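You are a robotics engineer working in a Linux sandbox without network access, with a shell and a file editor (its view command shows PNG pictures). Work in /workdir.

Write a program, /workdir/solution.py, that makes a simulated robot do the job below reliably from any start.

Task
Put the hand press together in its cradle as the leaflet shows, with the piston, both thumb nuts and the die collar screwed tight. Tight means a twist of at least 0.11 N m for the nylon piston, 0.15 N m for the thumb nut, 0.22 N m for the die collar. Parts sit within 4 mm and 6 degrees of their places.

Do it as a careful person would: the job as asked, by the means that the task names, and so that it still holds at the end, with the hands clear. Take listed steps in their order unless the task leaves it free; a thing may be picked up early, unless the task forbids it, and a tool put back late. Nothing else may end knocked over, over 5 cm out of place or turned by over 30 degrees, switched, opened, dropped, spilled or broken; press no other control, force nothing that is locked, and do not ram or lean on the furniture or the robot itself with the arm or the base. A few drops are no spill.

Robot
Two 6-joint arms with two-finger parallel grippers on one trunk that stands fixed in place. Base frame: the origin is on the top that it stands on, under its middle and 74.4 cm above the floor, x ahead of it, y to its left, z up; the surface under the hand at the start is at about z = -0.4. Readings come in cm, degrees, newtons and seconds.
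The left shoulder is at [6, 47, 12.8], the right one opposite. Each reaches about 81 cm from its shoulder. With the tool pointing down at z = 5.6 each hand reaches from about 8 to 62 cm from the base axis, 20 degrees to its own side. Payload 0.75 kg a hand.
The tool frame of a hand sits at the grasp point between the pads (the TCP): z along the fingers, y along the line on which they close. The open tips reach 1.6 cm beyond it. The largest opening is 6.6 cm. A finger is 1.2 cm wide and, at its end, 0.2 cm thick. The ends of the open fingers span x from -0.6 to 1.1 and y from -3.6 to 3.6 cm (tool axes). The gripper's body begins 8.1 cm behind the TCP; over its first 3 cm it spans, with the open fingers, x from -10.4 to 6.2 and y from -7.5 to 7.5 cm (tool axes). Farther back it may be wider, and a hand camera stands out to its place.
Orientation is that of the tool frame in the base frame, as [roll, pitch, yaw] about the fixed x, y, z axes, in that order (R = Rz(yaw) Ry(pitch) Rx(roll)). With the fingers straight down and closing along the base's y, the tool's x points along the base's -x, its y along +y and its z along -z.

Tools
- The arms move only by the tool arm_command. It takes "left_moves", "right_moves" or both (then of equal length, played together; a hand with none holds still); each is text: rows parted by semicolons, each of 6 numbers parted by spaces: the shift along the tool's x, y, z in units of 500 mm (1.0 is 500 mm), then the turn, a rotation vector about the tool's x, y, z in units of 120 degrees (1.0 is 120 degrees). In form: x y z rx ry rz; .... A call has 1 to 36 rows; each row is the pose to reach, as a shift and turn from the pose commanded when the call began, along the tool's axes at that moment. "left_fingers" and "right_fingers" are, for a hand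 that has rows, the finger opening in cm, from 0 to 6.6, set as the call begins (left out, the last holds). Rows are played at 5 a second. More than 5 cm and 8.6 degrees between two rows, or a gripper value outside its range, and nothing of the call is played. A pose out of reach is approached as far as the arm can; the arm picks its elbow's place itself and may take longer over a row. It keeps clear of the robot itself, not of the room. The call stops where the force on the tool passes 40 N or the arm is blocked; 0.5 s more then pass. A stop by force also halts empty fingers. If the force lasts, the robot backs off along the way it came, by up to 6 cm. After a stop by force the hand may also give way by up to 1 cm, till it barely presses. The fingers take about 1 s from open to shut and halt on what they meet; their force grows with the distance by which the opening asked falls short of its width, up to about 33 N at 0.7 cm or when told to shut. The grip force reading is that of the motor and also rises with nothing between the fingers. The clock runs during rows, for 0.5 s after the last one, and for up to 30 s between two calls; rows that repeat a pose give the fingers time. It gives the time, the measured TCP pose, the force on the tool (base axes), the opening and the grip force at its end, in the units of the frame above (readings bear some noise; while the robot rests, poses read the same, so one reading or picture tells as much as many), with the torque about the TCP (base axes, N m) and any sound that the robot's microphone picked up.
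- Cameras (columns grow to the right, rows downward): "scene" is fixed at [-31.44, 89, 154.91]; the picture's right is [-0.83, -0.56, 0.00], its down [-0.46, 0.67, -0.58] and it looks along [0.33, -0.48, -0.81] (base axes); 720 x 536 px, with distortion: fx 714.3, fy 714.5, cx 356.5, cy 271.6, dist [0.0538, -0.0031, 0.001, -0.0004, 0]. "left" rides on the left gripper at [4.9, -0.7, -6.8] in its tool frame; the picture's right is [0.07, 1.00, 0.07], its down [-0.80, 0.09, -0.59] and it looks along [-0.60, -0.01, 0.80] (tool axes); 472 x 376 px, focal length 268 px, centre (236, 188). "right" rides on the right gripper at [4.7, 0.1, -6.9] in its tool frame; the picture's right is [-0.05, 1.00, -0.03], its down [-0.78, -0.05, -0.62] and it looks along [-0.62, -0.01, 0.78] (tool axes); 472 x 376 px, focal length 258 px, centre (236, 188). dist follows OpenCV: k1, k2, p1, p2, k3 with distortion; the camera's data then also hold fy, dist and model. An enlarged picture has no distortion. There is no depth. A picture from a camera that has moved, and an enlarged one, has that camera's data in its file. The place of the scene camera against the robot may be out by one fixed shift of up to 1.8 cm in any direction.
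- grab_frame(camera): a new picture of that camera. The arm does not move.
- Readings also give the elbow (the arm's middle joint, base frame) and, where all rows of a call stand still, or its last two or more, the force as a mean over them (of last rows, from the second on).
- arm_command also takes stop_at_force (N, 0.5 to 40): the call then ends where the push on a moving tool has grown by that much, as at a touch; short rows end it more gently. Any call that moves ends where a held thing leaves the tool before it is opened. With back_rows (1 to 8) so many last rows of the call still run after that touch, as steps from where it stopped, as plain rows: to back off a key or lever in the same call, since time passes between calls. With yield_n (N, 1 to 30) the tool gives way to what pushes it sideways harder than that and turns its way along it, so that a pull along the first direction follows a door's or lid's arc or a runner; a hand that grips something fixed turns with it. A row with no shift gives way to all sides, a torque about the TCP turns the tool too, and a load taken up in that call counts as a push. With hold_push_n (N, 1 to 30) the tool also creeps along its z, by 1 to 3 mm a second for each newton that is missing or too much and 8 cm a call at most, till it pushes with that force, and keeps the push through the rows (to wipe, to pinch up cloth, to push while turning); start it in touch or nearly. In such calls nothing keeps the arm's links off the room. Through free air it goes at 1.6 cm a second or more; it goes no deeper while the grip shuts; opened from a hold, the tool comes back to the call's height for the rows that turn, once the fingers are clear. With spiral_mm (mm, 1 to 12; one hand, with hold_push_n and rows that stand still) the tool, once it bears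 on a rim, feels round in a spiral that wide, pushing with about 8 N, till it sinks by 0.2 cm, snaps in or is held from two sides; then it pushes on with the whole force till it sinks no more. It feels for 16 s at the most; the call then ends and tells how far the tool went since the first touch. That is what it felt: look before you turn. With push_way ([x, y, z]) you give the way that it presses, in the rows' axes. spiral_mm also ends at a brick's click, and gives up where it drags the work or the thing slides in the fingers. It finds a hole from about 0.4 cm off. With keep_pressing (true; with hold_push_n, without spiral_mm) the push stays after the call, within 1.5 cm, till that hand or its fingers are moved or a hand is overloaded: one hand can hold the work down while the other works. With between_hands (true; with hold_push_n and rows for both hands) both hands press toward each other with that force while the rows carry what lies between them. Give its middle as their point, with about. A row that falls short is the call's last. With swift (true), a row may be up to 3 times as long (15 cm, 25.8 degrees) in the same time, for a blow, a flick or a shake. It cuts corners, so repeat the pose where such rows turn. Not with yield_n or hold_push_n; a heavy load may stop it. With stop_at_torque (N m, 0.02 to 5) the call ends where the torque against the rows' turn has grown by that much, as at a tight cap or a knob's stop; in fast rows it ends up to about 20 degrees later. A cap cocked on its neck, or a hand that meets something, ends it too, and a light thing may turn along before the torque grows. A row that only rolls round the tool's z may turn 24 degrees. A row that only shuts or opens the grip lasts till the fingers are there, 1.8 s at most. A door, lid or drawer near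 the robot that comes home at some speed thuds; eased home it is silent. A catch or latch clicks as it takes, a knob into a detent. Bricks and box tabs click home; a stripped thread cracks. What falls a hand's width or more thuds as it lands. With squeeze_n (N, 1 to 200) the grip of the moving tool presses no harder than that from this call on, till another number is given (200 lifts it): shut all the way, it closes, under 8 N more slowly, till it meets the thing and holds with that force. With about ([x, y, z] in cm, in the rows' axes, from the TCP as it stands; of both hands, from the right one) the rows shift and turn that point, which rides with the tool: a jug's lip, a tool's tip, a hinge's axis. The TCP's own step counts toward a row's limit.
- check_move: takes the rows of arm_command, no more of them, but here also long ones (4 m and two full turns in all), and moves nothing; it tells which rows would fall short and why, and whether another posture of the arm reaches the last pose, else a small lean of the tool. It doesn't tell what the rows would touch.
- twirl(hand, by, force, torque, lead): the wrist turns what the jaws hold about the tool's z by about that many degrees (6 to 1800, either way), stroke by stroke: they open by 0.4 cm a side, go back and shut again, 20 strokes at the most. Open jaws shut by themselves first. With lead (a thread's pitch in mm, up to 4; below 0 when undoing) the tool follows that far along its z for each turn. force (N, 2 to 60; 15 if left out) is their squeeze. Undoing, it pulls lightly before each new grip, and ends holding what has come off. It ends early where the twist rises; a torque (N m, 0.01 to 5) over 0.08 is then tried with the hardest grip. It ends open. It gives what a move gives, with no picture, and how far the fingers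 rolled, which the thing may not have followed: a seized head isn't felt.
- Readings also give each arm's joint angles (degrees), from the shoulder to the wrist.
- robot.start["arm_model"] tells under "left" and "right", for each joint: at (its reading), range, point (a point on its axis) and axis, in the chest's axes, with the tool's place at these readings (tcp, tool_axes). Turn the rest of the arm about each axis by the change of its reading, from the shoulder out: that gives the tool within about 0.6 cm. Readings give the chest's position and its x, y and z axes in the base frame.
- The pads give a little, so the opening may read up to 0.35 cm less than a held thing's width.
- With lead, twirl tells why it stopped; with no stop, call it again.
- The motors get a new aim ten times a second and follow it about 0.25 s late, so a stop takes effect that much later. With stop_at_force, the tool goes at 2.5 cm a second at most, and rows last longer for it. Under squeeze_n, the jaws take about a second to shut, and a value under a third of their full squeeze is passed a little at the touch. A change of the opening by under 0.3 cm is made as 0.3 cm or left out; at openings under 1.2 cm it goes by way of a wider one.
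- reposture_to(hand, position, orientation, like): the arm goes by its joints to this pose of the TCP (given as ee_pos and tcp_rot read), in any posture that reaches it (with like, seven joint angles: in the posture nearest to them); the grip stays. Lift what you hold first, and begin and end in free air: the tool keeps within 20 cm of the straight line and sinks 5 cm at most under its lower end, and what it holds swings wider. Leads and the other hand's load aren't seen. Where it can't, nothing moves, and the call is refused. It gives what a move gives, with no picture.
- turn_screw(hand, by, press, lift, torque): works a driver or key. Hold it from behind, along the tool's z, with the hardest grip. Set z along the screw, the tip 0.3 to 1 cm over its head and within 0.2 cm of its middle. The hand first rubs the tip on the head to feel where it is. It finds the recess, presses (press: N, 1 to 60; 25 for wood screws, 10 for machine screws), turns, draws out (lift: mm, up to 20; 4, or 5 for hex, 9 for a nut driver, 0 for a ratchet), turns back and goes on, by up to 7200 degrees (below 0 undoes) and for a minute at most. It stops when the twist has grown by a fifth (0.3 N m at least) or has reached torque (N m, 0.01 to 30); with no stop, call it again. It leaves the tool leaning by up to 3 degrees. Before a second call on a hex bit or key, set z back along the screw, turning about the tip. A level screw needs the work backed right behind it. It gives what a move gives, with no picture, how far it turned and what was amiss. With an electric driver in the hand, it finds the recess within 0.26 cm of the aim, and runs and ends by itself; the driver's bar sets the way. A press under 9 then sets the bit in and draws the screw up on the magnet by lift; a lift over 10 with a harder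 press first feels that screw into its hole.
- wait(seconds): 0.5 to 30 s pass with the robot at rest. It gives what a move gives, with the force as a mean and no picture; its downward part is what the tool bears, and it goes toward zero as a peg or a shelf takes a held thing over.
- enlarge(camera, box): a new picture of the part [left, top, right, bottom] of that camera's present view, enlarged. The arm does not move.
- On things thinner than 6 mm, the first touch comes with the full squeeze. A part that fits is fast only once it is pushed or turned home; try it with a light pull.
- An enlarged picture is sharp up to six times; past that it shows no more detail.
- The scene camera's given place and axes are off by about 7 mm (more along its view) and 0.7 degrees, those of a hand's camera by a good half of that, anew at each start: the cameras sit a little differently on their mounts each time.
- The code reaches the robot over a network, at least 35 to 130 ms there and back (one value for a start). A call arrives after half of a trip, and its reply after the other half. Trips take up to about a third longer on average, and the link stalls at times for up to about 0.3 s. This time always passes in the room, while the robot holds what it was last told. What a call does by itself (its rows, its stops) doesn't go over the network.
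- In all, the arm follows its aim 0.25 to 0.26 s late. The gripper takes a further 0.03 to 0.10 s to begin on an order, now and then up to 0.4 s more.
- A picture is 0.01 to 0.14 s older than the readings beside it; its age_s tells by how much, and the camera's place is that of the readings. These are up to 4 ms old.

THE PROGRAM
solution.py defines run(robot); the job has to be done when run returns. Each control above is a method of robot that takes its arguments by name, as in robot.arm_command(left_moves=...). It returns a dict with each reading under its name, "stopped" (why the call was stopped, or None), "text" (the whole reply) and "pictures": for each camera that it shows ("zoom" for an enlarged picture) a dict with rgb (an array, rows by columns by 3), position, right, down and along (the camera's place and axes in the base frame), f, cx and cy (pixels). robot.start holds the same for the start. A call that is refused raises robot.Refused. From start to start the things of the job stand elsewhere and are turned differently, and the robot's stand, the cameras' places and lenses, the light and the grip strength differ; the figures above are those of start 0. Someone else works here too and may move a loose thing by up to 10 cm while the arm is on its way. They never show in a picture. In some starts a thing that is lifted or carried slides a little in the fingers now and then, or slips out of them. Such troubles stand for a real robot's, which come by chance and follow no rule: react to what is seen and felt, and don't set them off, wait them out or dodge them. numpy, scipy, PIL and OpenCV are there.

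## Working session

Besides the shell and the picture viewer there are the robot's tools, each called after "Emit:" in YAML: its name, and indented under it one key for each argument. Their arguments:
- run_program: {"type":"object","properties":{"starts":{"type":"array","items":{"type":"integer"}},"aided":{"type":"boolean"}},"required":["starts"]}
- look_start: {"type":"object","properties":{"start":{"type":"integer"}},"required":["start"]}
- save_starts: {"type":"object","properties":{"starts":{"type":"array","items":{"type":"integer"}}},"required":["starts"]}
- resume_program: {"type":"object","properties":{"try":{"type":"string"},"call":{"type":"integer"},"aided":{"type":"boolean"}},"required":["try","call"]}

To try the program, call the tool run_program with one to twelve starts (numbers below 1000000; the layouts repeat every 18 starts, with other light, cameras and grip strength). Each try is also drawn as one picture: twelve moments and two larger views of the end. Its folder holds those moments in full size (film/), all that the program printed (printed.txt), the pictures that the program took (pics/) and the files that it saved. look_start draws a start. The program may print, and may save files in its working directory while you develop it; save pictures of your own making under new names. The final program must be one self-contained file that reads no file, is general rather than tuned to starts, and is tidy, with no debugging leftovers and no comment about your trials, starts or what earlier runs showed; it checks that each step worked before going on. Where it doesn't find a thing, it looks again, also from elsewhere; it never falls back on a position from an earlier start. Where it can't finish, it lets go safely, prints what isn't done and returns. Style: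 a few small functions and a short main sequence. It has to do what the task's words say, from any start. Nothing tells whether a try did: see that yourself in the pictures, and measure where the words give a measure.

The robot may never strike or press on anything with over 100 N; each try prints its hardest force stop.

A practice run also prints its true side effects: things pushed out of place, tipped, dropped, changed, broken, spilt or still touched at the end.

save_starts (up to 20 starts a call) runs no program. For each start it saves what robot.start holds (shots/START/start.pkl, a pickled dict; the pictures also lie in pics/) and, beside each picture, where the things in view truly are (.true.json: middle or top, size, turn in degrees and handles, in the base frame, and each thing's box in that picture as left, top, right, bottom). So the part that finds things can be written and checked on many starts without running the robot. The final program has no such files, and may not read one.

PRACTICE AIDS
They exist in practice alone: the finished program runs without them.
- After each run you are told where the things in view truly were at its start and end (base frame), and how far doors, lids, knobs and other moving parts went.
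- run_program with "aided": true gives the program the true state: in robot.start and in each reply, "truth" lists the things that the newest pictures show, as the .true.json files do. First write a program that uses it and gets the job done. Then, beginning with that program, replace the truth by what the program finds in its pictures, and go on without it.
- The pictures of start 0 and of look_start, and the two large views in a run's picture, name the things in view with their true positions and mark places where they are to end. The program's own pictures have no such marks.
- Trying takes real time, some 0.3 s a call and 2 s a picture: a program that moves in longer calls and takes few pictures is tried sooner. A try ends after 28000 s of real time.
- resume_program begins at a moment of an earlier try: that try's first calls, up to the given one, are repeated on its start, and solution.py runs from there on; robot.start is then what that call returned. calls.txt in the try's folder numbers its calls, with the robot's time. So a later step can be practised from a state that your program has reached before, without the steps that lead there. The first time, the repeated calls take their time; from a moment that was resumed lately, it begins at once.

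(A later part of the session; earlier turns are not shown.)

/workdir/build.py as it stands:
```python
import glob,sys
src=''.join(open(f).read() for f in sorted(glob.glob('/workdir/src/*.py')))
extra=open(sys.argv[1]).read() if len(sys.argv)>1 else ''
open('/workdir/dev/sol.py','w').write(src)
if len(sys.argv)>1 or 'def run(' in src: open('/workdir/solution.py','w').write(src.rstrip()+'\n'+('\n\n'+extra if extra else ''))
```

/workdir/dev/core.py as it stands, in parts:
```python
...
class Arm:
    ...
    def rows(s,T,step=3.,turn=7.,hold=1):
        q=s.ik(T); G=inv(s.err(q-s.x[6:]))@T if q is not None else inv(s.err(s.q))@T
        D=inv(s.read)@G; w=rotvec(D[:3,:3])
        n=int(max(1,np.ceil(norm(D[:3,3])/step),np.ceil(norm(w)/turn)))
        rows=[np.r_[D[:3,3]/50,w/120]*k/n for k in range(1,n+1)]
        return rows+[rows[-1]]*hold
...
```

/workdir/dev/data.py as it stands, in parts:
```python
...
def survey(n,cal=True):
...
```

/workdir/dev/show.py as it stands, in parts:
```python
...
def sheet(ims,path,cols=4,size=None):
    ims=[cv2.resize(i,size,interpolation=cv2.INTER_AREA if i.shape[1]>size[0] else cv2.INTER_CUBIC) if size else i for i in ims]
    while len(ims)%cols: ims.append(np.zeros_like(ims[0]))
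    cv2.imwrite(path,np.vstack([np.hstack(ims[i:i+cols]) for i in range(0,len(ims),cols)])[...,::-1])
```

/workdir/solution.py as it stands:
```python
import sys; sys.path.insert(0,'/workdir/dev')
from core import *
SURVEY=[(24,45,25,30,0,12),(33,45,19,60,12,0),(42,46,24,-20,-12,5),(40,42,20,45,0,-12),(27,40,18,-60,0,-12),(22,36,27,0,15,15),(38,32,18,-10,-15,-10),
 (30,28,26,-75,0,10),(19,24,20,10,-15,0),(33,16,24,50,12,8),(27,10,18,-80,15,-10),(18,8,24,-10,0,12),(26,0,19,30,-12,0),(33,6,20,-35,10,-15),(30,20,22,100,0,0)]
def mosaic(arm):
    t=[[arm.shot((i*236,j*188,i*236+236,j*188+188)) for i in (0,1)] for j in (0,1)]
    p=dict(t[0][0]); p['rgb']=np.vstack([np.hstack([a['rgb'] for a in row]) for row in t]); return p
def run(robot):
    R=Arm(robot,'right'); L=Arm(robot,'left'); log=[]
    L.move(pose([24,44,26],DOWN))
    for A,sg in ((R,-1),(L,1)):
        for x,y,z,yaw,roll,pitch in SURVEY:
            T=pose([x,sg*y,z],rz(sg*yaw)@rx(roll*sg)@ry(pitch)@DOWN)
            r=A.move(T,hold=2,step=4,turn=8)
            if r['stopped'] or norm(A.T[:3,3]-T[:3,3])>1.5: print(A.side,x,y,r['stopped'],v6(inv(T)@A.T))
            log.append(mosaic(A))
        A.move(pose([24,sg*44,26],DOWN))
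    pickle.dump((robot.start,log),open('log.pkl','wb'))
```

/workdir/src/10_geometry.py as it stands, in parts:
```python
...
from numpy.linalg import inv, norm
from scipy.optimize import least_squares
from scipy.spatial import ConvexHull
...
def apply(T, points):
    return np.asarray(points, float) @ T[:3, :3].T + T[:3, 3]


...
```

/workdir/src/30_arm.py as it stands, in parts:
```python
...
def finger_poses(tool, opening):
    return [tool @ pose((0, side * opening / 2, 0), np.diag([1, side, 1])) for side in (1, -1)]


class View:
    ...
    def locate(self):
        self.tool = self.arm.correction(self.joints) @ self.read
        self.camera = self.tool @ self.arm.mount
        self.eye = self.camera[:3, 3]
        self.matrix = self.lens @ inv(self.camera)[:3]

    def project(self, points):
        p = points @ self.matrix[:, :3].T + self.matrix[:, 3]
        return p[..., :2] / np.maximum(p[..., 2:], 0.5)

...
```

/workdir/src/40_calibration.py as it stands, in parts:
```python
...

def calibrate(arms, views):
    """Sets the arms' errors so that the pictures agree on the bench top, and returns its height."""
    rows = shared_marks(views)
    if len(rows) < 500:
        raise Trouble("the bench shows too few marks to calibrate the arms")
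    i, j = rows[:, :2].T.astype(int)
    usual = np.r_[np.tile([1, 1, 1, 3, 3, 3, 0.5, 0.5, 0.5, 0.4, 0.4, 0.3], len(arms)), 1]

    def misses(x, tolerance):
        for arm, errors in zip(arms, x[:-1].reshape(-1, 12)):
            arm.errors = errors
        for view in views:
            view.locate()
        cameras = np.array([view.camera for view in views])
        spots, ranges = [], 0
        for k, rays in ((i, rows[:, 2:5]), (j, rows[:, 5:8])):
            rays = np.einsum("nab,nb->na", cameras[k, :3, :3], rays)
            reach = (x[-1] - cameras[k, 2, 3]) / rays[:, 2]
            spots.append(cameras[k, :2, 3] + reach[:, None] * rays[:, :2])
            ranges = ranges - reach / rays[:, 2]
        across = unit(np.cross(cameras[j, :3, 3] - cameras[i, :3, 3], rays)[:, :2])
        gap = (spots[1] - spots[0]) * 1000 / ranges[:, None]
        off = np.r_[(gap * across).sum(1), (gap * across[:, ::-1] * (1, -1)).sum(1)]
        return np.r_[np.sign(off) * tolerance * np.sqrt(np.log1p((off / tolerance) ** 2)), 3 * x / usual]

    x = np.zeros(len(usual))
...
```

```bash
cd /workdir; python3 - <<'EOF'
s=open('src/40_calibration.py').read()
s=s.replace('''def calibrate(arms, views):''','''def finger_outline(views):
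    """The signed distance in pixels from the outline of the open fingers, which all these pictures share."""
    grey = np.percentile([cv2.cvtColor(view.rgb, cv2.COLOR_RGB2GRAY) for view in views], 65, axis=0)
    grey = cv2.GaussianBlur(grey.astype(np.float32), (0, 0), 1)
    near = np.ones((25, 25))
    dark, light = cv2.erode(grey, near), cv2.dilate(grey, near)
    finger = np.where(light - dark > 25, grey < (dark + light) / 2, grey < 70).astype(np.uint8)
    outside, inside = (cv2.distanceTransform(m, cv2.DIST_L2, cv2.DIST_MASK_PRECISE) for m in (1 - finger, finger))
    return cv2.GaussianBlur(np.where(finger, 0.5 - inside, outside - 0.5), (0, 0), 1)


def finger_misses(view, outline):
    points = np.vstack([apply(T, FINGER_OUTLINE) for T in finger_poses(view.tool, view.opening)])
    return map_coordinates(outline, view.project(points).T[::-1], order=1, mode="nearest")


def calibrate(arms, views):''')
s=s.replace('''    i, j = rows[:, :2].T.astype(int)
''','''    i, j = rows[:, :2].T.astype(int)
    own = [[view for view in views if view.arm is arm] for arm in arms]
    outlines = [finger_outline(v) for v in own]
''')
s=s.replace('''        return np.r_[np.sign(off) * tolerance * np.sqrt(np.log1p((off / tolerance) ** 2)), 3 * x / usual]
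''','''        fingers = np.concatenate([finger_misses(v[0], outline) for v, outline in zip(own, outlines)])
        return np.r_[tamed(off, tolerance), 3 * tamed(fingers, 2 * tolerance), 3 * x / usual]
''')
s=s.replace('''def calibrate(arms''','''def tamed(misses, tolerance):
    return np.sign(misses) * tolerance * np.sqrt(np.log1p((misses / tolerance) ** 2))


def calibrate(arms''')
open('src/40_calibration.py','w').write(s)
s=open('src/10_geometry.py').read()
s=s.replace('from scipy.optimize','from scipy.ndimage import map_coordinates\nfrom scipy.optimize')
open('src/10_geometry.py','w').write(s)
s=open('src/20_shapes.py').read()
s=s.rstrip()+'''
FINGER_OUTLINE = np.vstack([np.linspace((-0.19, 0, 1.45), (-0.99, 0, -3), 8),
                            np.linspace((-0.05, 0, 1.58), (0.75, 0, 1.58), 6),
                            np.linspace((0.92, 0.27, 1.3), (1.6, 0.96, -1.6), 8)])


'''
open('src/20_shapes.py','w').write(s)
EOF
python3 build.py; cd dev; cat > /tmp/f.py <<'EOF'
import sys; sys.path.insert(0,'/workdir/dev')
from data import *
from scipy.optimize import least_squares
R=[];ims=[];Z=[]
for n in range(108,126):
    arms,views,z=survey(n)
    for s,a in arms.items():
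        V=[v for v in views if v.arm is a]; o=finger_outline(V); e0=a.errors.copy()
        def f(x):
            a.errors=e0.copy(); a.errors[6:9]+=x[:3]; a.errors[11]+=x[3]; V[0].locate(); return finger_misses(V[0],o)
        r=least_squares(f,np.zeros(4),loss='soft_l1'); R.append(f(r.x)); Z.append(r.x)
        if n%6==0: ims.append(np.dstack([np.clip(128+o*8,0,255).astype(np.uint8)]*3))
print(np.array(Z).mean(0),np.array(Z).std(0)); R=np.array(R); print(np.median(R,0).reshape(2,-1)); print(R.std(0).reshape(2,-1)); print(R.std(1))
sheet(ims,'../pics/a.png',3,(472,376))
EOF
python3 /tmp/f.py
```

```text
[-0.03  0.01 -0.03  0.05] [0.04 0.03 0.05 0.32]
[[-0.77 -0.59 -0.3  -0.08  0.07  0.48  0.91  0.82 -0.26 -0.2  -0.16 -0.11 -0.12  0.14  3.04  2.55  1.76  0.9   0.01 -0.81 -1.86 -2.96]
 [-0.74 -0.56 -0.24 -0.09 -0.05  0.25  0.77  1.11 -0.13 -0.09 -0.05  0.05  0.09  0.25  2.8   2.11  1.4   0.71 -0.08 -0.94 -2.09 -3.21]]
[[0.87 0.56 0.34 0.43 0.89 1.38 1.96 2.51 0.54 0.43 0.39 0.34 0.33 0.35 1.22 1.09 0.85 0.71 0.62 0.55 0.78 2.91]
 [0.76 0.48 0.25 0.42 0.73 1.24 1.77 2.43 0.57 0.52 0.49 0.46 0.4  0.33 1.03 0.94 0.73 0.72 0.66 0.76 0.93 2.46]]
[1.73 1.43 1.15 1.52 2.29 1.32 3.1  1.85 1.35 1.23 2.04 1.35 1.57 2.1  2.11 1.35 1.26 1.09 1.48 1.63 1.45 1.21 2.26 0.71 1.99 0.84 2.06 0.96 2.   1.52 2.02 1.29 0.53 2.51 1.02 2.96]
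```

```bash
cd /workdir; ls; ls src dev; wc -l src/*.py dev/*.py; cat build.py
```

```text
build.py
dev
pics
runs
shots
solution.py
src
start0
truth_all.py
dev:
__pycache__
base.py
cal
core.py
data.py
dims.py
kin.py
kin2.py
kin3.py
kin4.py
sfm.py
shape.py
show.py
sol.py
t_cal.py

src:
10_geometry.py
20_shapes.py
30_arm.py
40_calibration.py
   89 src/10_geometry.py
   99 src/20_shapes.py
  136 src/30_arm.py
   93 src/40_calibration.py
   41 dev/base.py
   77 dev/core.py
   25 dev/data.py
   38 dev/dims.py
   38 dev/kin.py
   40 dev/kin2.py
   31 dev/kin3.py
   36 dev/kin4.py
   81 dev/sfm.py
   92 dev/shape.py
    5 dev/show.py
  417 dev/sol.py
   12 dev/t_cal.py
 1350 total
import glob,sys
src=''.join(open(f).read() for f in sorted(glob.glob('/workdir/src/*.py')))
extra=open(sys.argv[1]).read() if len(sys.argv)>1 else ''
open('/workdir/dev/sol.py','w').write(src)
if len(sys.argv)>1 or 'def run(' in src: open('/workdir/solution.py','w').write(src.rstrip()+'\n'+('\n\n'+extra if extra else ''))
```

```bash
cd /workdir; cat src/10_geometry.py src/20_shapes.py src/30_arm.py
```

```text
"""Puts the hand press together in its cradle.

Lengths are in cm and angles in degrees; a pose is a 4 x 4 matrix in the base frame.
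The arms first calibrate themselves on pictures of the bench. Every part is then found,
and measured again in the hand, by fitting its edges to the hand cameras' pictures.
"""
import itertools

import cv2
import numpy as np
from numpy.linalg import inv, norm
from scipy.ndimage import map_coordinates
from scipy.optimize import least_squares
from scipy.spatial import ConvexHull
from scipy.spatial.transform import Rotation

UP = np.array([0.0, 0.0, 1.0])
DOWN = np.diag([-1.0, 1.0, -1.0])


class Trouble(Exception):
    """A step did not work out."""


# ---------------------------------------------------------------- geometry

def pose(place=(0, 0, 0), turn=np.eye(3)):
    T = np.eye(4)
    T[:3, :3], T[:3, 3] = turn, place
    return T


def rot(vector):
    return cv2.Rodrigues(np.radians(np.asarray(vector, float)))[0]


def rx(angle):
    return rot([angle, 0, 0])


def ry(angle):
    return rot([0, angle, 0])


def rz(angle):
    return rot([0, 0, angle])


def rotvec(T):
    return Rotation.from_matrix(T[:3, :3]).as_rotvec(degrees=True)


def unit(v):
    return np.asarray(v, float) / (norm(v, axis=-1, keepdims=True) + 1e-12)


def apply(T, points):
    return np.asarray(points, float) @ T[:3, :3].T + T[:3, 3]


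def moved(T, shift=(0, 0, 0), turn=(0, 0, 0), about=None):
    """The pose turned about a point (its own origin by default) and shifted, in base axes."""
    about = T[:3, 3] if about is None else about
    R = rot(turn)
    return pose(about + shift - R @ about, R) @ T


def raised(T, height):
    return moved(T, UP * height)


def heading(v):
    return np.degrees(np.arctan2(v[1], v[0]))


def wrapped(angle, period=360):
    return (angle + period / 2) % period - period / 2


def tilt(T):
    return np.degrees(np.arccos(np.clip(T[2, 2], -1, 1)))


def swing(a, b):
    """The rotation vector that takes direction a to direction b."""
    axis = np.cross(a, b)
    return unit(axis) * np.degrees(np.arctan2(norm(axis), a @ b))


# ---------------------------------------------------------------- shapes

def circle(r, z, x=0.0):
    a = np.linspace(0, 2 * np.pi, 28 if r > 0.6 else 12, endpoint=False)
    return np.c_[x + r * np.cos(a), r * np.sin(a), np.full(len(a), z)]


def rod(r, low, high, x=0.0):
    return np.vstack([circle(r, low, x), circle(r, high, x)])


def slab(half_outline, low, high):
    return np.array([(x, s * y, z) for x, y in half_outline for s in (1, -1) for z in (low, high)])


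def pair(piece, mirror=(-1, 1, 1)):
    return [piece, piece * mirror]


class Shape:
    """Convex pieces and the rims of their holes (points, piece, facing), with edge samples."""

    def __init__(self, pieces, rims=(), spacing=0.25):
        self.corners = np.vstack(pieces)
        self.planes, edges = [], []
        for k, points in enumerate(pieces):
            hull = ConvexHull(points)
            normals = hull.equations[:, :3]
            self.planes.append(np.unique(hull.equations.round(5), axis=0))
            for f, (corners, others) in enumerate(zip(hull.simplices, hull.neighbors)):
                edges += [np.r_[points[corners[c - 1]], points[corners[c - 2]], normals[f], normals[g], k, 0]
                          for c, g in enumerate(others) if g > f and normals[f] @ normals[g] < 0.9999]
        for points, k, facing in rims:
            edges += [np.r_[a, b, UP * facing, UP * facing, k, 1]
                      for a, b in zip(points, np.roll(points, 1, axis=0))]
        edges = np.array(edges)
        length = norm(edges[:, 3:6] - edges[:, :3], axis=1)
        count = np.maximum(1, np.round(length / spacing)).astype(int)
        share = np.concatenate([(np.arange(n) + 0.5) / n for n in count])[:, None]
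        start, end, self.side_a, self.side_b, flags = np.hsplit(np.repeat(edges, count, axis=0), [3, 6, 9, 12])
        self.points = start + share * (end - start)
        self.along = unit(end - start)
        self.length = np.repeat(length / count, count)
        self.piece = flags[:, 0]
        self.sharp = ((self.side_a * self.side_b).sum(1) < 0.85) | (flags[:, 1] > 0)

    def hides(self, eye, points, own=-1, margin=0.01):
        hidden = np.zeros(len(points), bool)
        for k, planes in enumerate(self.planes):
            a = planes[:, :3] @ eye + planes[:, 3] - margin
            b = points @ planes[:, :3].T + planes[:, 3] - margin
            t = a / (a - b + 1e-12)
            enter = np.where(a > 0, np.where(b > 0, 2, t), 0).max(1)
            leave = np.where((a <= 0) & (b > 0), t, 1).min(1)
            hidden |= (enter < leave) & (own != k)
        return hidden

    def visible(self, eye):
        """Indices of the samples that show as edges from this point."""
        sight = unit(eye - self.points)
        a, b = (self.side_a * sight).sum(1), (self.side_b * sight).sum(1)
        k = np.flatnonzero((a * b < 0) | (self.sharp & (a > 0.05) & (b > 0.05)))
        return k[~self.hides(eye, self.points[k], self.piece[k])]

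    def distance(self, points):
        return np.min([(points @ p[:, :3].T + p[:, 3]).max(-1) for p in self.planes], axis=0)


BAR = 1.24
BAR_PIECES = [slab([(-7.06, 1.27), (-1.98, 3.2), (1.98, 3.2), (7.06, 1.27)], 0, BAR),
              *pair(slab([(7.06, 1.27), (8.49, 1.05)], 0, BAR)),
              *pair(slab([(8.49, 1.05), (13.39, 1.05), (13.68, 0.76)], 0, BAR))]
POST = np.array([(x, y, z) for x in (10.95, 13.02)
                 for y, z in ((1.17, 2.74), (2.49, 2.74), (2.49, 9.08), (1.44, 9.08), (1.17, 8.35))])
END_STOP = np.vstack([slab([(13.82, 1.89), (14.96, 1.89)], 2.74, 5.15),
                      slab([(14.08, 1.89), (14.96, 1.89)], 5.15, 5.87)])
STUD_X = 4.9
SHAPES = {
    "cradle": Shape([slab([(-15.6, 5.2), (15.6, 5.2)], 0, 0.42), slab([(-15.08, 4.22), (15.08, 4.22)], 0.42, 2.74),
                     *pair(POST), *pair(POST * (1, -1, 1)), *pair(END_STOP),
                     *pair(slab([(10.95, 1.17), (13.02, 1.17)], 2.74, 4.16))], spacing=0.5),
    "pale bar": Shape(BAR_PIECES + [rod(0.32, BAR, 2.5)], spacing=0.35),
    "dark bar": Shape(BAR_PIECES, [(circle(r, BAR, x), 0, 1) for r, x in ((1.55, 0), (0.38, STUD_X), (0.38, -STUD_X))],
                      spacing=0.35),
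    "piston": Shape([rod(1.61, 0, 1.32), np.vstack([rod(1.09, 1.32, 6.4), circle(0.92, 6.6)])],
                    [(circle(0.39, 0), 0, -1)]),
    "barrel": Shape([slab([(-5.93, 0.75), (-1.12, 2.07), (1.12, 2.07), (5.93, 0.75)], 0, 0.33), rod(1.43, 0.33, 6.2),
                     *pair(rod(0.27, 0.33, 2.65, STUD_X))], [(circle(1.15, 6.2), 1, 1), (circle(1.15, 0), 0, -1)]),
    "nut": Shape([rod(0.7, 0, 0.45), rod(1.07, 0.45, 1.49)], [(circle(0.31, 1.49), 1, 1), (circle(0.31, 0), 0, -1)]),
    "die": Shape([rod(1.05, 0, 0.49), rod(1.42, 0.49, 0.87), rod(1.02, 0.87, 1.4)]),
    "collar": Shape([rod(1.92, 0, 1.58)], [(circle(1.1, 1.58), 0, 1), (circle(1.47, 0), 0, -1)]),
}
FINGER = Shape([np.array([(x, y, z) for z, xs, thick in ((1.58, (-0.17, 0.85), 0.2), (-6, (-1.55, 2.65), 2.0))
                          for x in xs for y in (0, thick)])], spacing=0.4)
FINGER_OUTLINE = np.vstack([np.linspace((-0.19, 0, 1.45), (-0.99, 0, -3), 8),
                            np.linspace((-0.05, 0, 1.58), (0.75, 0, 1.58), 6),
                            np.linspace((0.92, 0.27, 1.3), (1.6, 0.96, -1.6), 8)])


# ---------------------------------------------------------------- arms and cameras

JOINTS = [0, 1, 3, 4, 5, 6]
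WIDE = 6.6


def camera_pose(picture):
    axes = np.c_[picture["right"], picture["down"], picture["along"]]
    return pose(picture["position"], Rotation.from_matrix(axes).as_matrix())


def finger_poses(tool, opening):
    return [tool @ pose((0, side * opening / 2, 0), np.diag([1, side, 1])) for side in (1, -1)]


class View:
    """A hand camera's picture with the true poses of the camera and the tool."""

    def __init__(self, arm, picture, rgb):
        self.arm, self.joints, self.opening, self.rgb = arm, arm.joints, arm.opening, rgb
        self.read = camera_pose(picture) @ inv(arm.given_mount)
        f = picture["f"]
        self.lens = np.array([[f, 0, picture["cx"] - 0.5], [0, f, picture["cy"] - 0.5], [0, 0, 1]])
        self.locate()

    def locate(self):
        self.tool = self.arm.correction(self.joints) @ self.read
        self.camera = self.tool @ self.arm.mount
        self.eye = self.camera[:3, 3]
        self.matrix = self.lens @ inv(self.camera)[:3]

    def project(self, points):
        p = points @ self.matrix[:, :3].T + self.matrix[:, 3]
        return p[..., :2] / np.maximum(p[..., 2:], 0.5)

    def shows(self, points):
        """Which points lie in the picture and not behind a finger."""
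        u = self.project(points)
        shown = (u > 3).all(1) & (u < np.array(self.rgb.shape[1::-1]) - 4).all(1)
        for T in finger_poses(self.tool, self.opening):
            shown &= ~FINGER.hides(apply(inv(T), self.eye), apply(inv(T), points), margin=0.08)
        return shown

    def flattened(self, image, corner, cell, size):
        """The image laid on a level grid that begins at corner, and where it is valid."""
        H = self.matrix @ np.array([[cell, 0, corner[0]], [0, cell, corner[1]], [0, 0, corner[2]], [0, 0, 1]])
        clear = np.ones(self.rgb.shape[:2], np.uint8)
        for T in finger_poses(self.tool, self.opening):
            outline = cv2.convexHull(self.project(apply(T, FINGER.points)).astype(np.int32))
            cv2.fillConvexPoly(clear, outline, 0)
            cv2.polylines(clear, [outline], True, 0, 16)
        flat, valid = (cv2.warpPerspective(a, H, size, flags=cv2.INTER_LINEAR | cv2.WARP_INVERSE_MAP)
                       for a in (image, clear))
        ahead = H[2, 0] * np.arange(size[0]) + H[2, 1] * np.arange(size[1])[:, None] + H[2, 2] > 1
        return flat, (valid > 0) & ahead


class Arm:
    """One arm. Its joints and its camera are not quite where they read; `errors` holds by how much."""

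    def __init__(self, robot, side):
        self.robot, self.side = robot, side
        self.sign = 1 if side == "left" else -1
        model, chest = robot.start["arm_model"][side], np.array(robot.start["chest position"])
        self.rest, self.limits = np.array(model["at"])[JOINTS], np.array(model["range"])[JOINTS]
        self.axes, self.pivots = unit(np.array(model["axis"])[JOINTS]), np.array(model["point"])[JOINTS] + chest
        self.rest_tool = pose(model["tcp"] + chest, Rotation.from_matrix(np.transpose(model["tool_axes"])).as_matrix())
        self.errors = np.zeros(12)
        self.take(robot.start)
        picture = robot.start["pictures"][side]
        self.given_mount = inv(self.read) @ camera_pose(picture)
        self.focal, self.frame = picture["f"], np.array(picture["rgb"].shape[1::-1])

    def take(self, reply):
        angles = Rotation.from_euler("xyz", reply[self.side + "_tcp_rot"], degrees=True)
        self.read = pose(reply[self.side + "_ee_pos"], angles.as_matrix())
        self.joints = np.array(reply[self.side + "_joint angles"])[JOINTS]
        self.opening = reply[self.side + "_opening"]
        self.reply = reply
        return reply

    @property
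    def tool(self):
        return self.correction(self.joints) @ self.read

    @property
    def mount(self):
        return pose(self.errors[6:9], rot(self.errors[9:])) @ self.given_mount

    def chain(self, joints):
        T, axes, pivots = np.eye(4), [], []
        for axis, pivot, angle in zip(self.axes, self.pivots, joints - self.rest):
            axes.append(T[:3, :3] @ axis)
            pivots.append(apply(T, pivot))
            T = T @ moved(np.eye(4), turn=axis * angle, about=pivot)
        return T @ self.rest_tool, np.array(axes), np.array(pivots)

    def correction(self, joints):
        """From the tool pose that is read to the true one."""
        return self.chain(joints + self.errors[:6])[0] @ inv(self.chain(joints)[0])

    def solve(self, target, spare=8):
        """Joint readings for a true tool pose, or None if it is out of reach."""
        joints = np.array([0, 0, 90, 0, 90, 0.0])
        bearing = heading(target[:3, 3] - self.pivots[0])
        joints[0] = -self.sign * bearing
        joints[5] = self.sign * wrapped(heading(-target[:3, 0]) - bearing)
        for _ in range(25):
            T, axes, pivots = self.chain(joints)
            miss = np.r_[target[:3, 3] - T[:3, 3], 0.3 * rotvec(target @ inv(T))]
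            if norm(miss) < 0.003:
                joints -= self.errors[:6]
                inside = (joints > self.limits[:, 0] + spare) & (joints < self.limits[:, 1] - spare)
                return joints if inside.all() and joints[4] > 15 else None
            J = np.r_[np.radians(np.cross(axes, T[:3, 3] - pivots)).T, 0.3 * axes.T]
            step = np.linalg.solve(J.T @ J + 1e-4 * np.eye(6), J.T @ miss)
            joints += step * min(1, 25 / abs(step).max())
        return None

    def picture(self, box):
        return self.robot.enlarge(camera=self.side, box=[float(b) for b in box])["pictures"]["zoom"]

    def wide_view(self):
        """The whole field of view at twice the sharpness."""
        w, h = self.frame // 2
        tiles = [[self.picture((i * w, j * h, i * w + w, j * h + h)) for i in (0, 1)] for j in (0, 1)]
        return View(self, tiles[0][0], np.vstack([np.hstack([t["rgb"] for t in row]) for row in tiles]))

    def close_view(self, point, radius):
        p = apply(inv(self.tool @ self.mount), point)
        half = self.frame / 2 * np.clip(self.focal * radius / max(p[2], 1) / (self.frame[1] / 2), 1 / 6, 1)
        middle = np.clip(self.frame / 2 + self.focal * p[:2] / max(p[2], 1), half, self.frame - half)
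        picture = self.picture(np.r_[middle - half, middle + half])
        return View(self, picture, picture["rgb"])
```

```bash
cd /workdir; cat src/40_calibration.py; cat dev/data.py dev/t_cal.py dev/show.py; cat solution.py
```

```text
# ---------------------------------------------------------------- calibration

def log_image(view, blur):
    return cv2.GaussianBlur(np.log(view.rgb.astype(np.float32) + 12), (0, 0), blur)


def bench_marks(view, cell=0.06, size=800):
    """Specks on the bench: their rough places, their rays in the camera, their descriptors."""
    middle = view.eye[:2] + 8 * unit(view.camera[:2, 2])
    corner = np.r_[middle - cell * size / 2, 0]
    flat, valid = view.flattened(log_image(view, 0.8).mean(2), corner, cell, (size, size))
    detail = np.clip(128 + 600 * (flat - cv2.GaussianBlur(flat, (0, 0), 12)), 0, 255).astype(np.uint8)
    mask = cv2.erode(valid.astype(np.uint8), np.ones((15, 15)))
    keys, descriptors = cv2.SIFT_create(contrastThreshold=0.02).detectAndCompute(detail, mask)
    best = np.argsort([-key.response for key in keys])[:1200]
    places = corner + cell * np.array([(*keys[k].pt, 0) for k in best]).reshape(-1, 3)
    return places, unit(apply(inv(view.camera), places)), descriptors[best] if len(best) else None


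def shared_marks(views):
    """Rows of (view, other view, ray, other ray) for specks that two pictures share."""
    marks, rows = [bench_marks(view) for view in views], []
    for i, j in itertools.combinations(range(len(views)), 2):
        (place_i, ray_i, look_i), (place_j, ray_j, look_j) = marks[i], marks[j]
        if norm(views[i].eye - views[j].eye) > 36 or min(len(place_i), len(place_j)) < 20:
            continue
        found = [(a.queryIdx, a.trainIdx) for a, b in cv2.BFMatcher().knnMatch(look_i, look_j, k=2)
                 if a.distance < 0.75 * b.distance and norm(place_i[a.queryIdx] - place_j[a.trainIdx]) < 10]
        if len(found) < 12:
            continue
        a, b = np.transpose(found)
        good = cv2.findHomography(place_i[a, :2], place_j[b, :2], cv2.RANSAC, 0.15)[1].ravel() > 0
        if good.sum() >= 12:
            rows += [np.r_[i, j, ray_i[u], ray_j[v]] for u, v in zip(a[good][:60], b[good][:60])]
    return np.array(rows)


def finger_outline(views):
    """The signed distance in pixels from the outline of the open fingers, which all these pictures share."""
    grey = np.percentile([cv2.cvtColor(view.rgb, cv2.COLOR_RGB2GRAY) for view in views], 65, axis=0)
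    grey = cv2.GaussianBlur(grey.astype(np.float32), (0, 0), 1)
    near = np.ones((25, 25))
    dark, light = cv2.erode(grey, near), cv2.dilate(grey, near)
    finger = np.where(light - dark > 25, grey < (dark + light) / 2, grey < 70).astype(np.uint8)
    outside, inside = (cv2.distanceTransform(m, cv2.DIST_L2, cv2.DIST_MASK_PRECISE) for m in (1 - finger, finger))
    return cv2.GaussianBlur(np.where(finger, 0.5 - inside, outside - 0.5), (0, 0), 1)


def finger_misses(view, outline):
    points = np.vstack([apply(T, FINGER_OUTLINE) for T in finger_poses(view.tool, view.opening)])
    return map_coordinates(outline, view.project(points).T[::-1], order=1, mode="nearest")


def tamed(misses, tolerance):
    return np.sign(misses) * tolerance * np.sqrt(np.log1p((misses / tolerance) ** 2))


def calibrate(arms, views):
    """Sets the arms' errors so that the pictures agree on the bench top, and returns its height."""
    rows = shared_marks(views)
    if len(rows) < 500:
        raise Trouble("the bench shows too few marks to calibrate the arms")
    i, j = rows[:, :2].T.astype(int)
    own = [[view for view in views if view.arm is arm] for arm in arms]
    outlines = [finger_outline(v) for v in own]
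    usual = np.r_[np.tile([1, 1, 1, 3, 3, 3, 0.5, 0.5, 0.5, 0.4, 0.4, 0.3], len(arms)), 1]

    def misses(x, tolerance):
        for arm, errors in zip(arms, x[:-1].reshape(-1, 12)):
            arm.errors = errors
        for view in views:
            view.locate()
        cameras = np.array([view.camera for view in views])
        spots, ranges = [], 0
        for k, rays in ((i, rows[:, 2:5]), (j, rows[:, 5:8])):
            rays = np.einsum("nab,nb->na", cameras[k, :3, :3], rays)
            reach = (x[-1] - cameras[k, 2, 3]) / rays[:, 2]
            spots.append(cameras[k, :2, 3] + reach[:, None] * rays[:, :2])
            ranges = ranges - reach / rays[:, 2]
        across = unit(np.cross(cameras[j, :3, 3] - cameras[i, :3, 3], rays)[:, :2])
        gap = (spots[1] - spots[0]) * 1000 / ranges[:, None]
        off = np.r_[(gap * across).sum(1), (gap * across[:, ::-1] * (1, -1)).sum(1)]
        fingers = np.concatenate([finger_misses(v[0], outline) for v, outline in zip(own, outlines)])
        return np.r_[tamed(off, tolerance), 3 * tamed(fingers, 2 * tolerance), 3 * x / usual]

    x = np.zeros(len(usual))
    for tolerance in (20, 3, 0.8):
        x = least_squares(misses, x, args=(tolerance,), max_nfev=15).x
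    if np.median(abs(misses(x, 0.8))) > 1:
        raise Trouble("the arms' calibration does not settle")
    return x[-1]


import sys,glob,pickle,types,os,time
sys.path.insert(0,'/workdir/dev')
from sol import *
from show import sheet
np.set_printoptions(precision=2,suppress=True,linewidth=220)
NAMES={'pale press bar':'pale bar','dark press bar':'dark bar','brass barrel':'barrel','steel die':'die','nylon piston':'piston','thumb nut':'nut','die collar':'collar','press cradle':'cradle'}
def truth(n):
    import json
    out=[]
    for k in (n%18,n%18+18):
      for c in ('scene','right','left'):
        for t in json.load(open(f'/workdir/shots/{k}/pics/000_{c}.true.json'))['things']:
            if not any(o['name']==t['name'] and norm(np.subtract(o['centre'],t['centre']))<.5 for o in out): out.append(t)
    for t in out: t['kind']=NAMES.get(t['name'])
    return out
def survey(n,cal=True):
    st,log=pickle.load(open(glob.glob(f'/workdir/runs/00[78]_start{n}/log.pkl')[0],'rb'))
    rb=types.SimpleNamespace(start=st); arms={s:Arm(rb,s) for s in('right','left')}; views=[]; z=None
    if cal:
        x,z=pickle.load(open(f'/workdir/dev/cal/{n}.pkl','rb'))
        for s in arms: arms[s].errors=x[s]
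    for k,p in enumerate(log):
        if n<117 and k==0: continue
        a=arms[p['side']]; a.joints=p['q']; a.opening=p['opening']; views.append(View(a,p,p['rgb']))
    return arms,views,z
from data import *
import sol
os.makedirs('cal',exist_ok=True)
for n in map(int,sys.argv[1:]):
    arms,views,_=survey(n,False); t=time.time()
    old=sol.shared_marks; box={}
    def sm(v): box['r']=old(v); box['t']=time.time()-t; return box['r']
    sol.shared_marks=sm
    z=calibrate(list(arms.values()),views); sol.shared_marks=old
    zt=[t_['foot_top_z'][0] for t_ in truth(n) if t_['kind']=='cradle'][0]
    print(n,len(box['r']),'t %.0f %.0f'%(box['t'],time.time()-t),'z %.2f true %.1f'%(z,zt),arms['right'].errors,arms['left'].errors,flush=True)
    pickle.dump(({s:a.errors for s,a in arms.items()},z),open(f'cal/{n}.pkl','wb'))
import cv2,numpy as np
def sheet(ims,path,cols=4,size=None):
    ims=[cv2.resize(i,size,interpolation=cv2.INTER_AREA if i.shape[1]>size[0] else cv2.INTER_CUBIC) if size else i for i in ims]
    while len(ims)%cols: ims.append(np.zeros_like(ims[0]))
    cv2.imwrite(path,np.vstack([np.hstack(ims[i:i+cols]) for i in range(0,len(ims),cols)])[...,::-1])
import sys; sys.path.insert(0,'/workdir/dev')
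from core import *
SURVEY=[(24,45,25,30,0,12),(33,45,19,60,12,0),(42,46,24,-20,-12,5),(40,42,20,45,0,-12),(27,40,18,-60,0,-12),(22,36,27,0,15,15),(38,32,18,-10,-15,-10),
 (30,28,26,-75,0,10),(19,24,20,10,-15,0),(33,16,24,50,12,8),(27,10,18,-80,15,-10),(18,8,24,-10,0,12),(26,0,19,30,-12,0),(33,6,20,-35,10,-15),(30,20,22,100,0,0)]
def mosaic(arm):
    t=[[arm.shot((i*236,j*188,i*236+236,j*188+188)) for i in (0,1)] for j in (0,1)]
    p=dict(t[0][0]); p['rgb']=np.vstack([np.hstack([a['rgb'] for a in row]) for row in t]); return p
def run(robot):
    R=Arm(robot,'right'); L=Arm(robot,'left'); log=[]
    L.move(pose([24,44,26],DOWN))
    for A,sg in ((R,-1),(L,1)):
        for x,y,z,yaw,roll,pitch in SURVEY:
            T=pose([x,sg*y,z],rz(sg*yaw)@rx(roll*sg)@ry(pitch)@DOWN)
            r=A.move(T,hold=2,step=4,turn=8)
            if r['stopped'] or norm(A.T[:3,3]-T[:3,3])>1.5: print(A.side,x,y,r['stopped'],v6(inv(T)@A.T))
            log.append(mosaic(A))
        A.move(pose([24,sg*44,26],DOWN))
    pickle.dump((robot.start,log),open('log.pkl','wb'))
```

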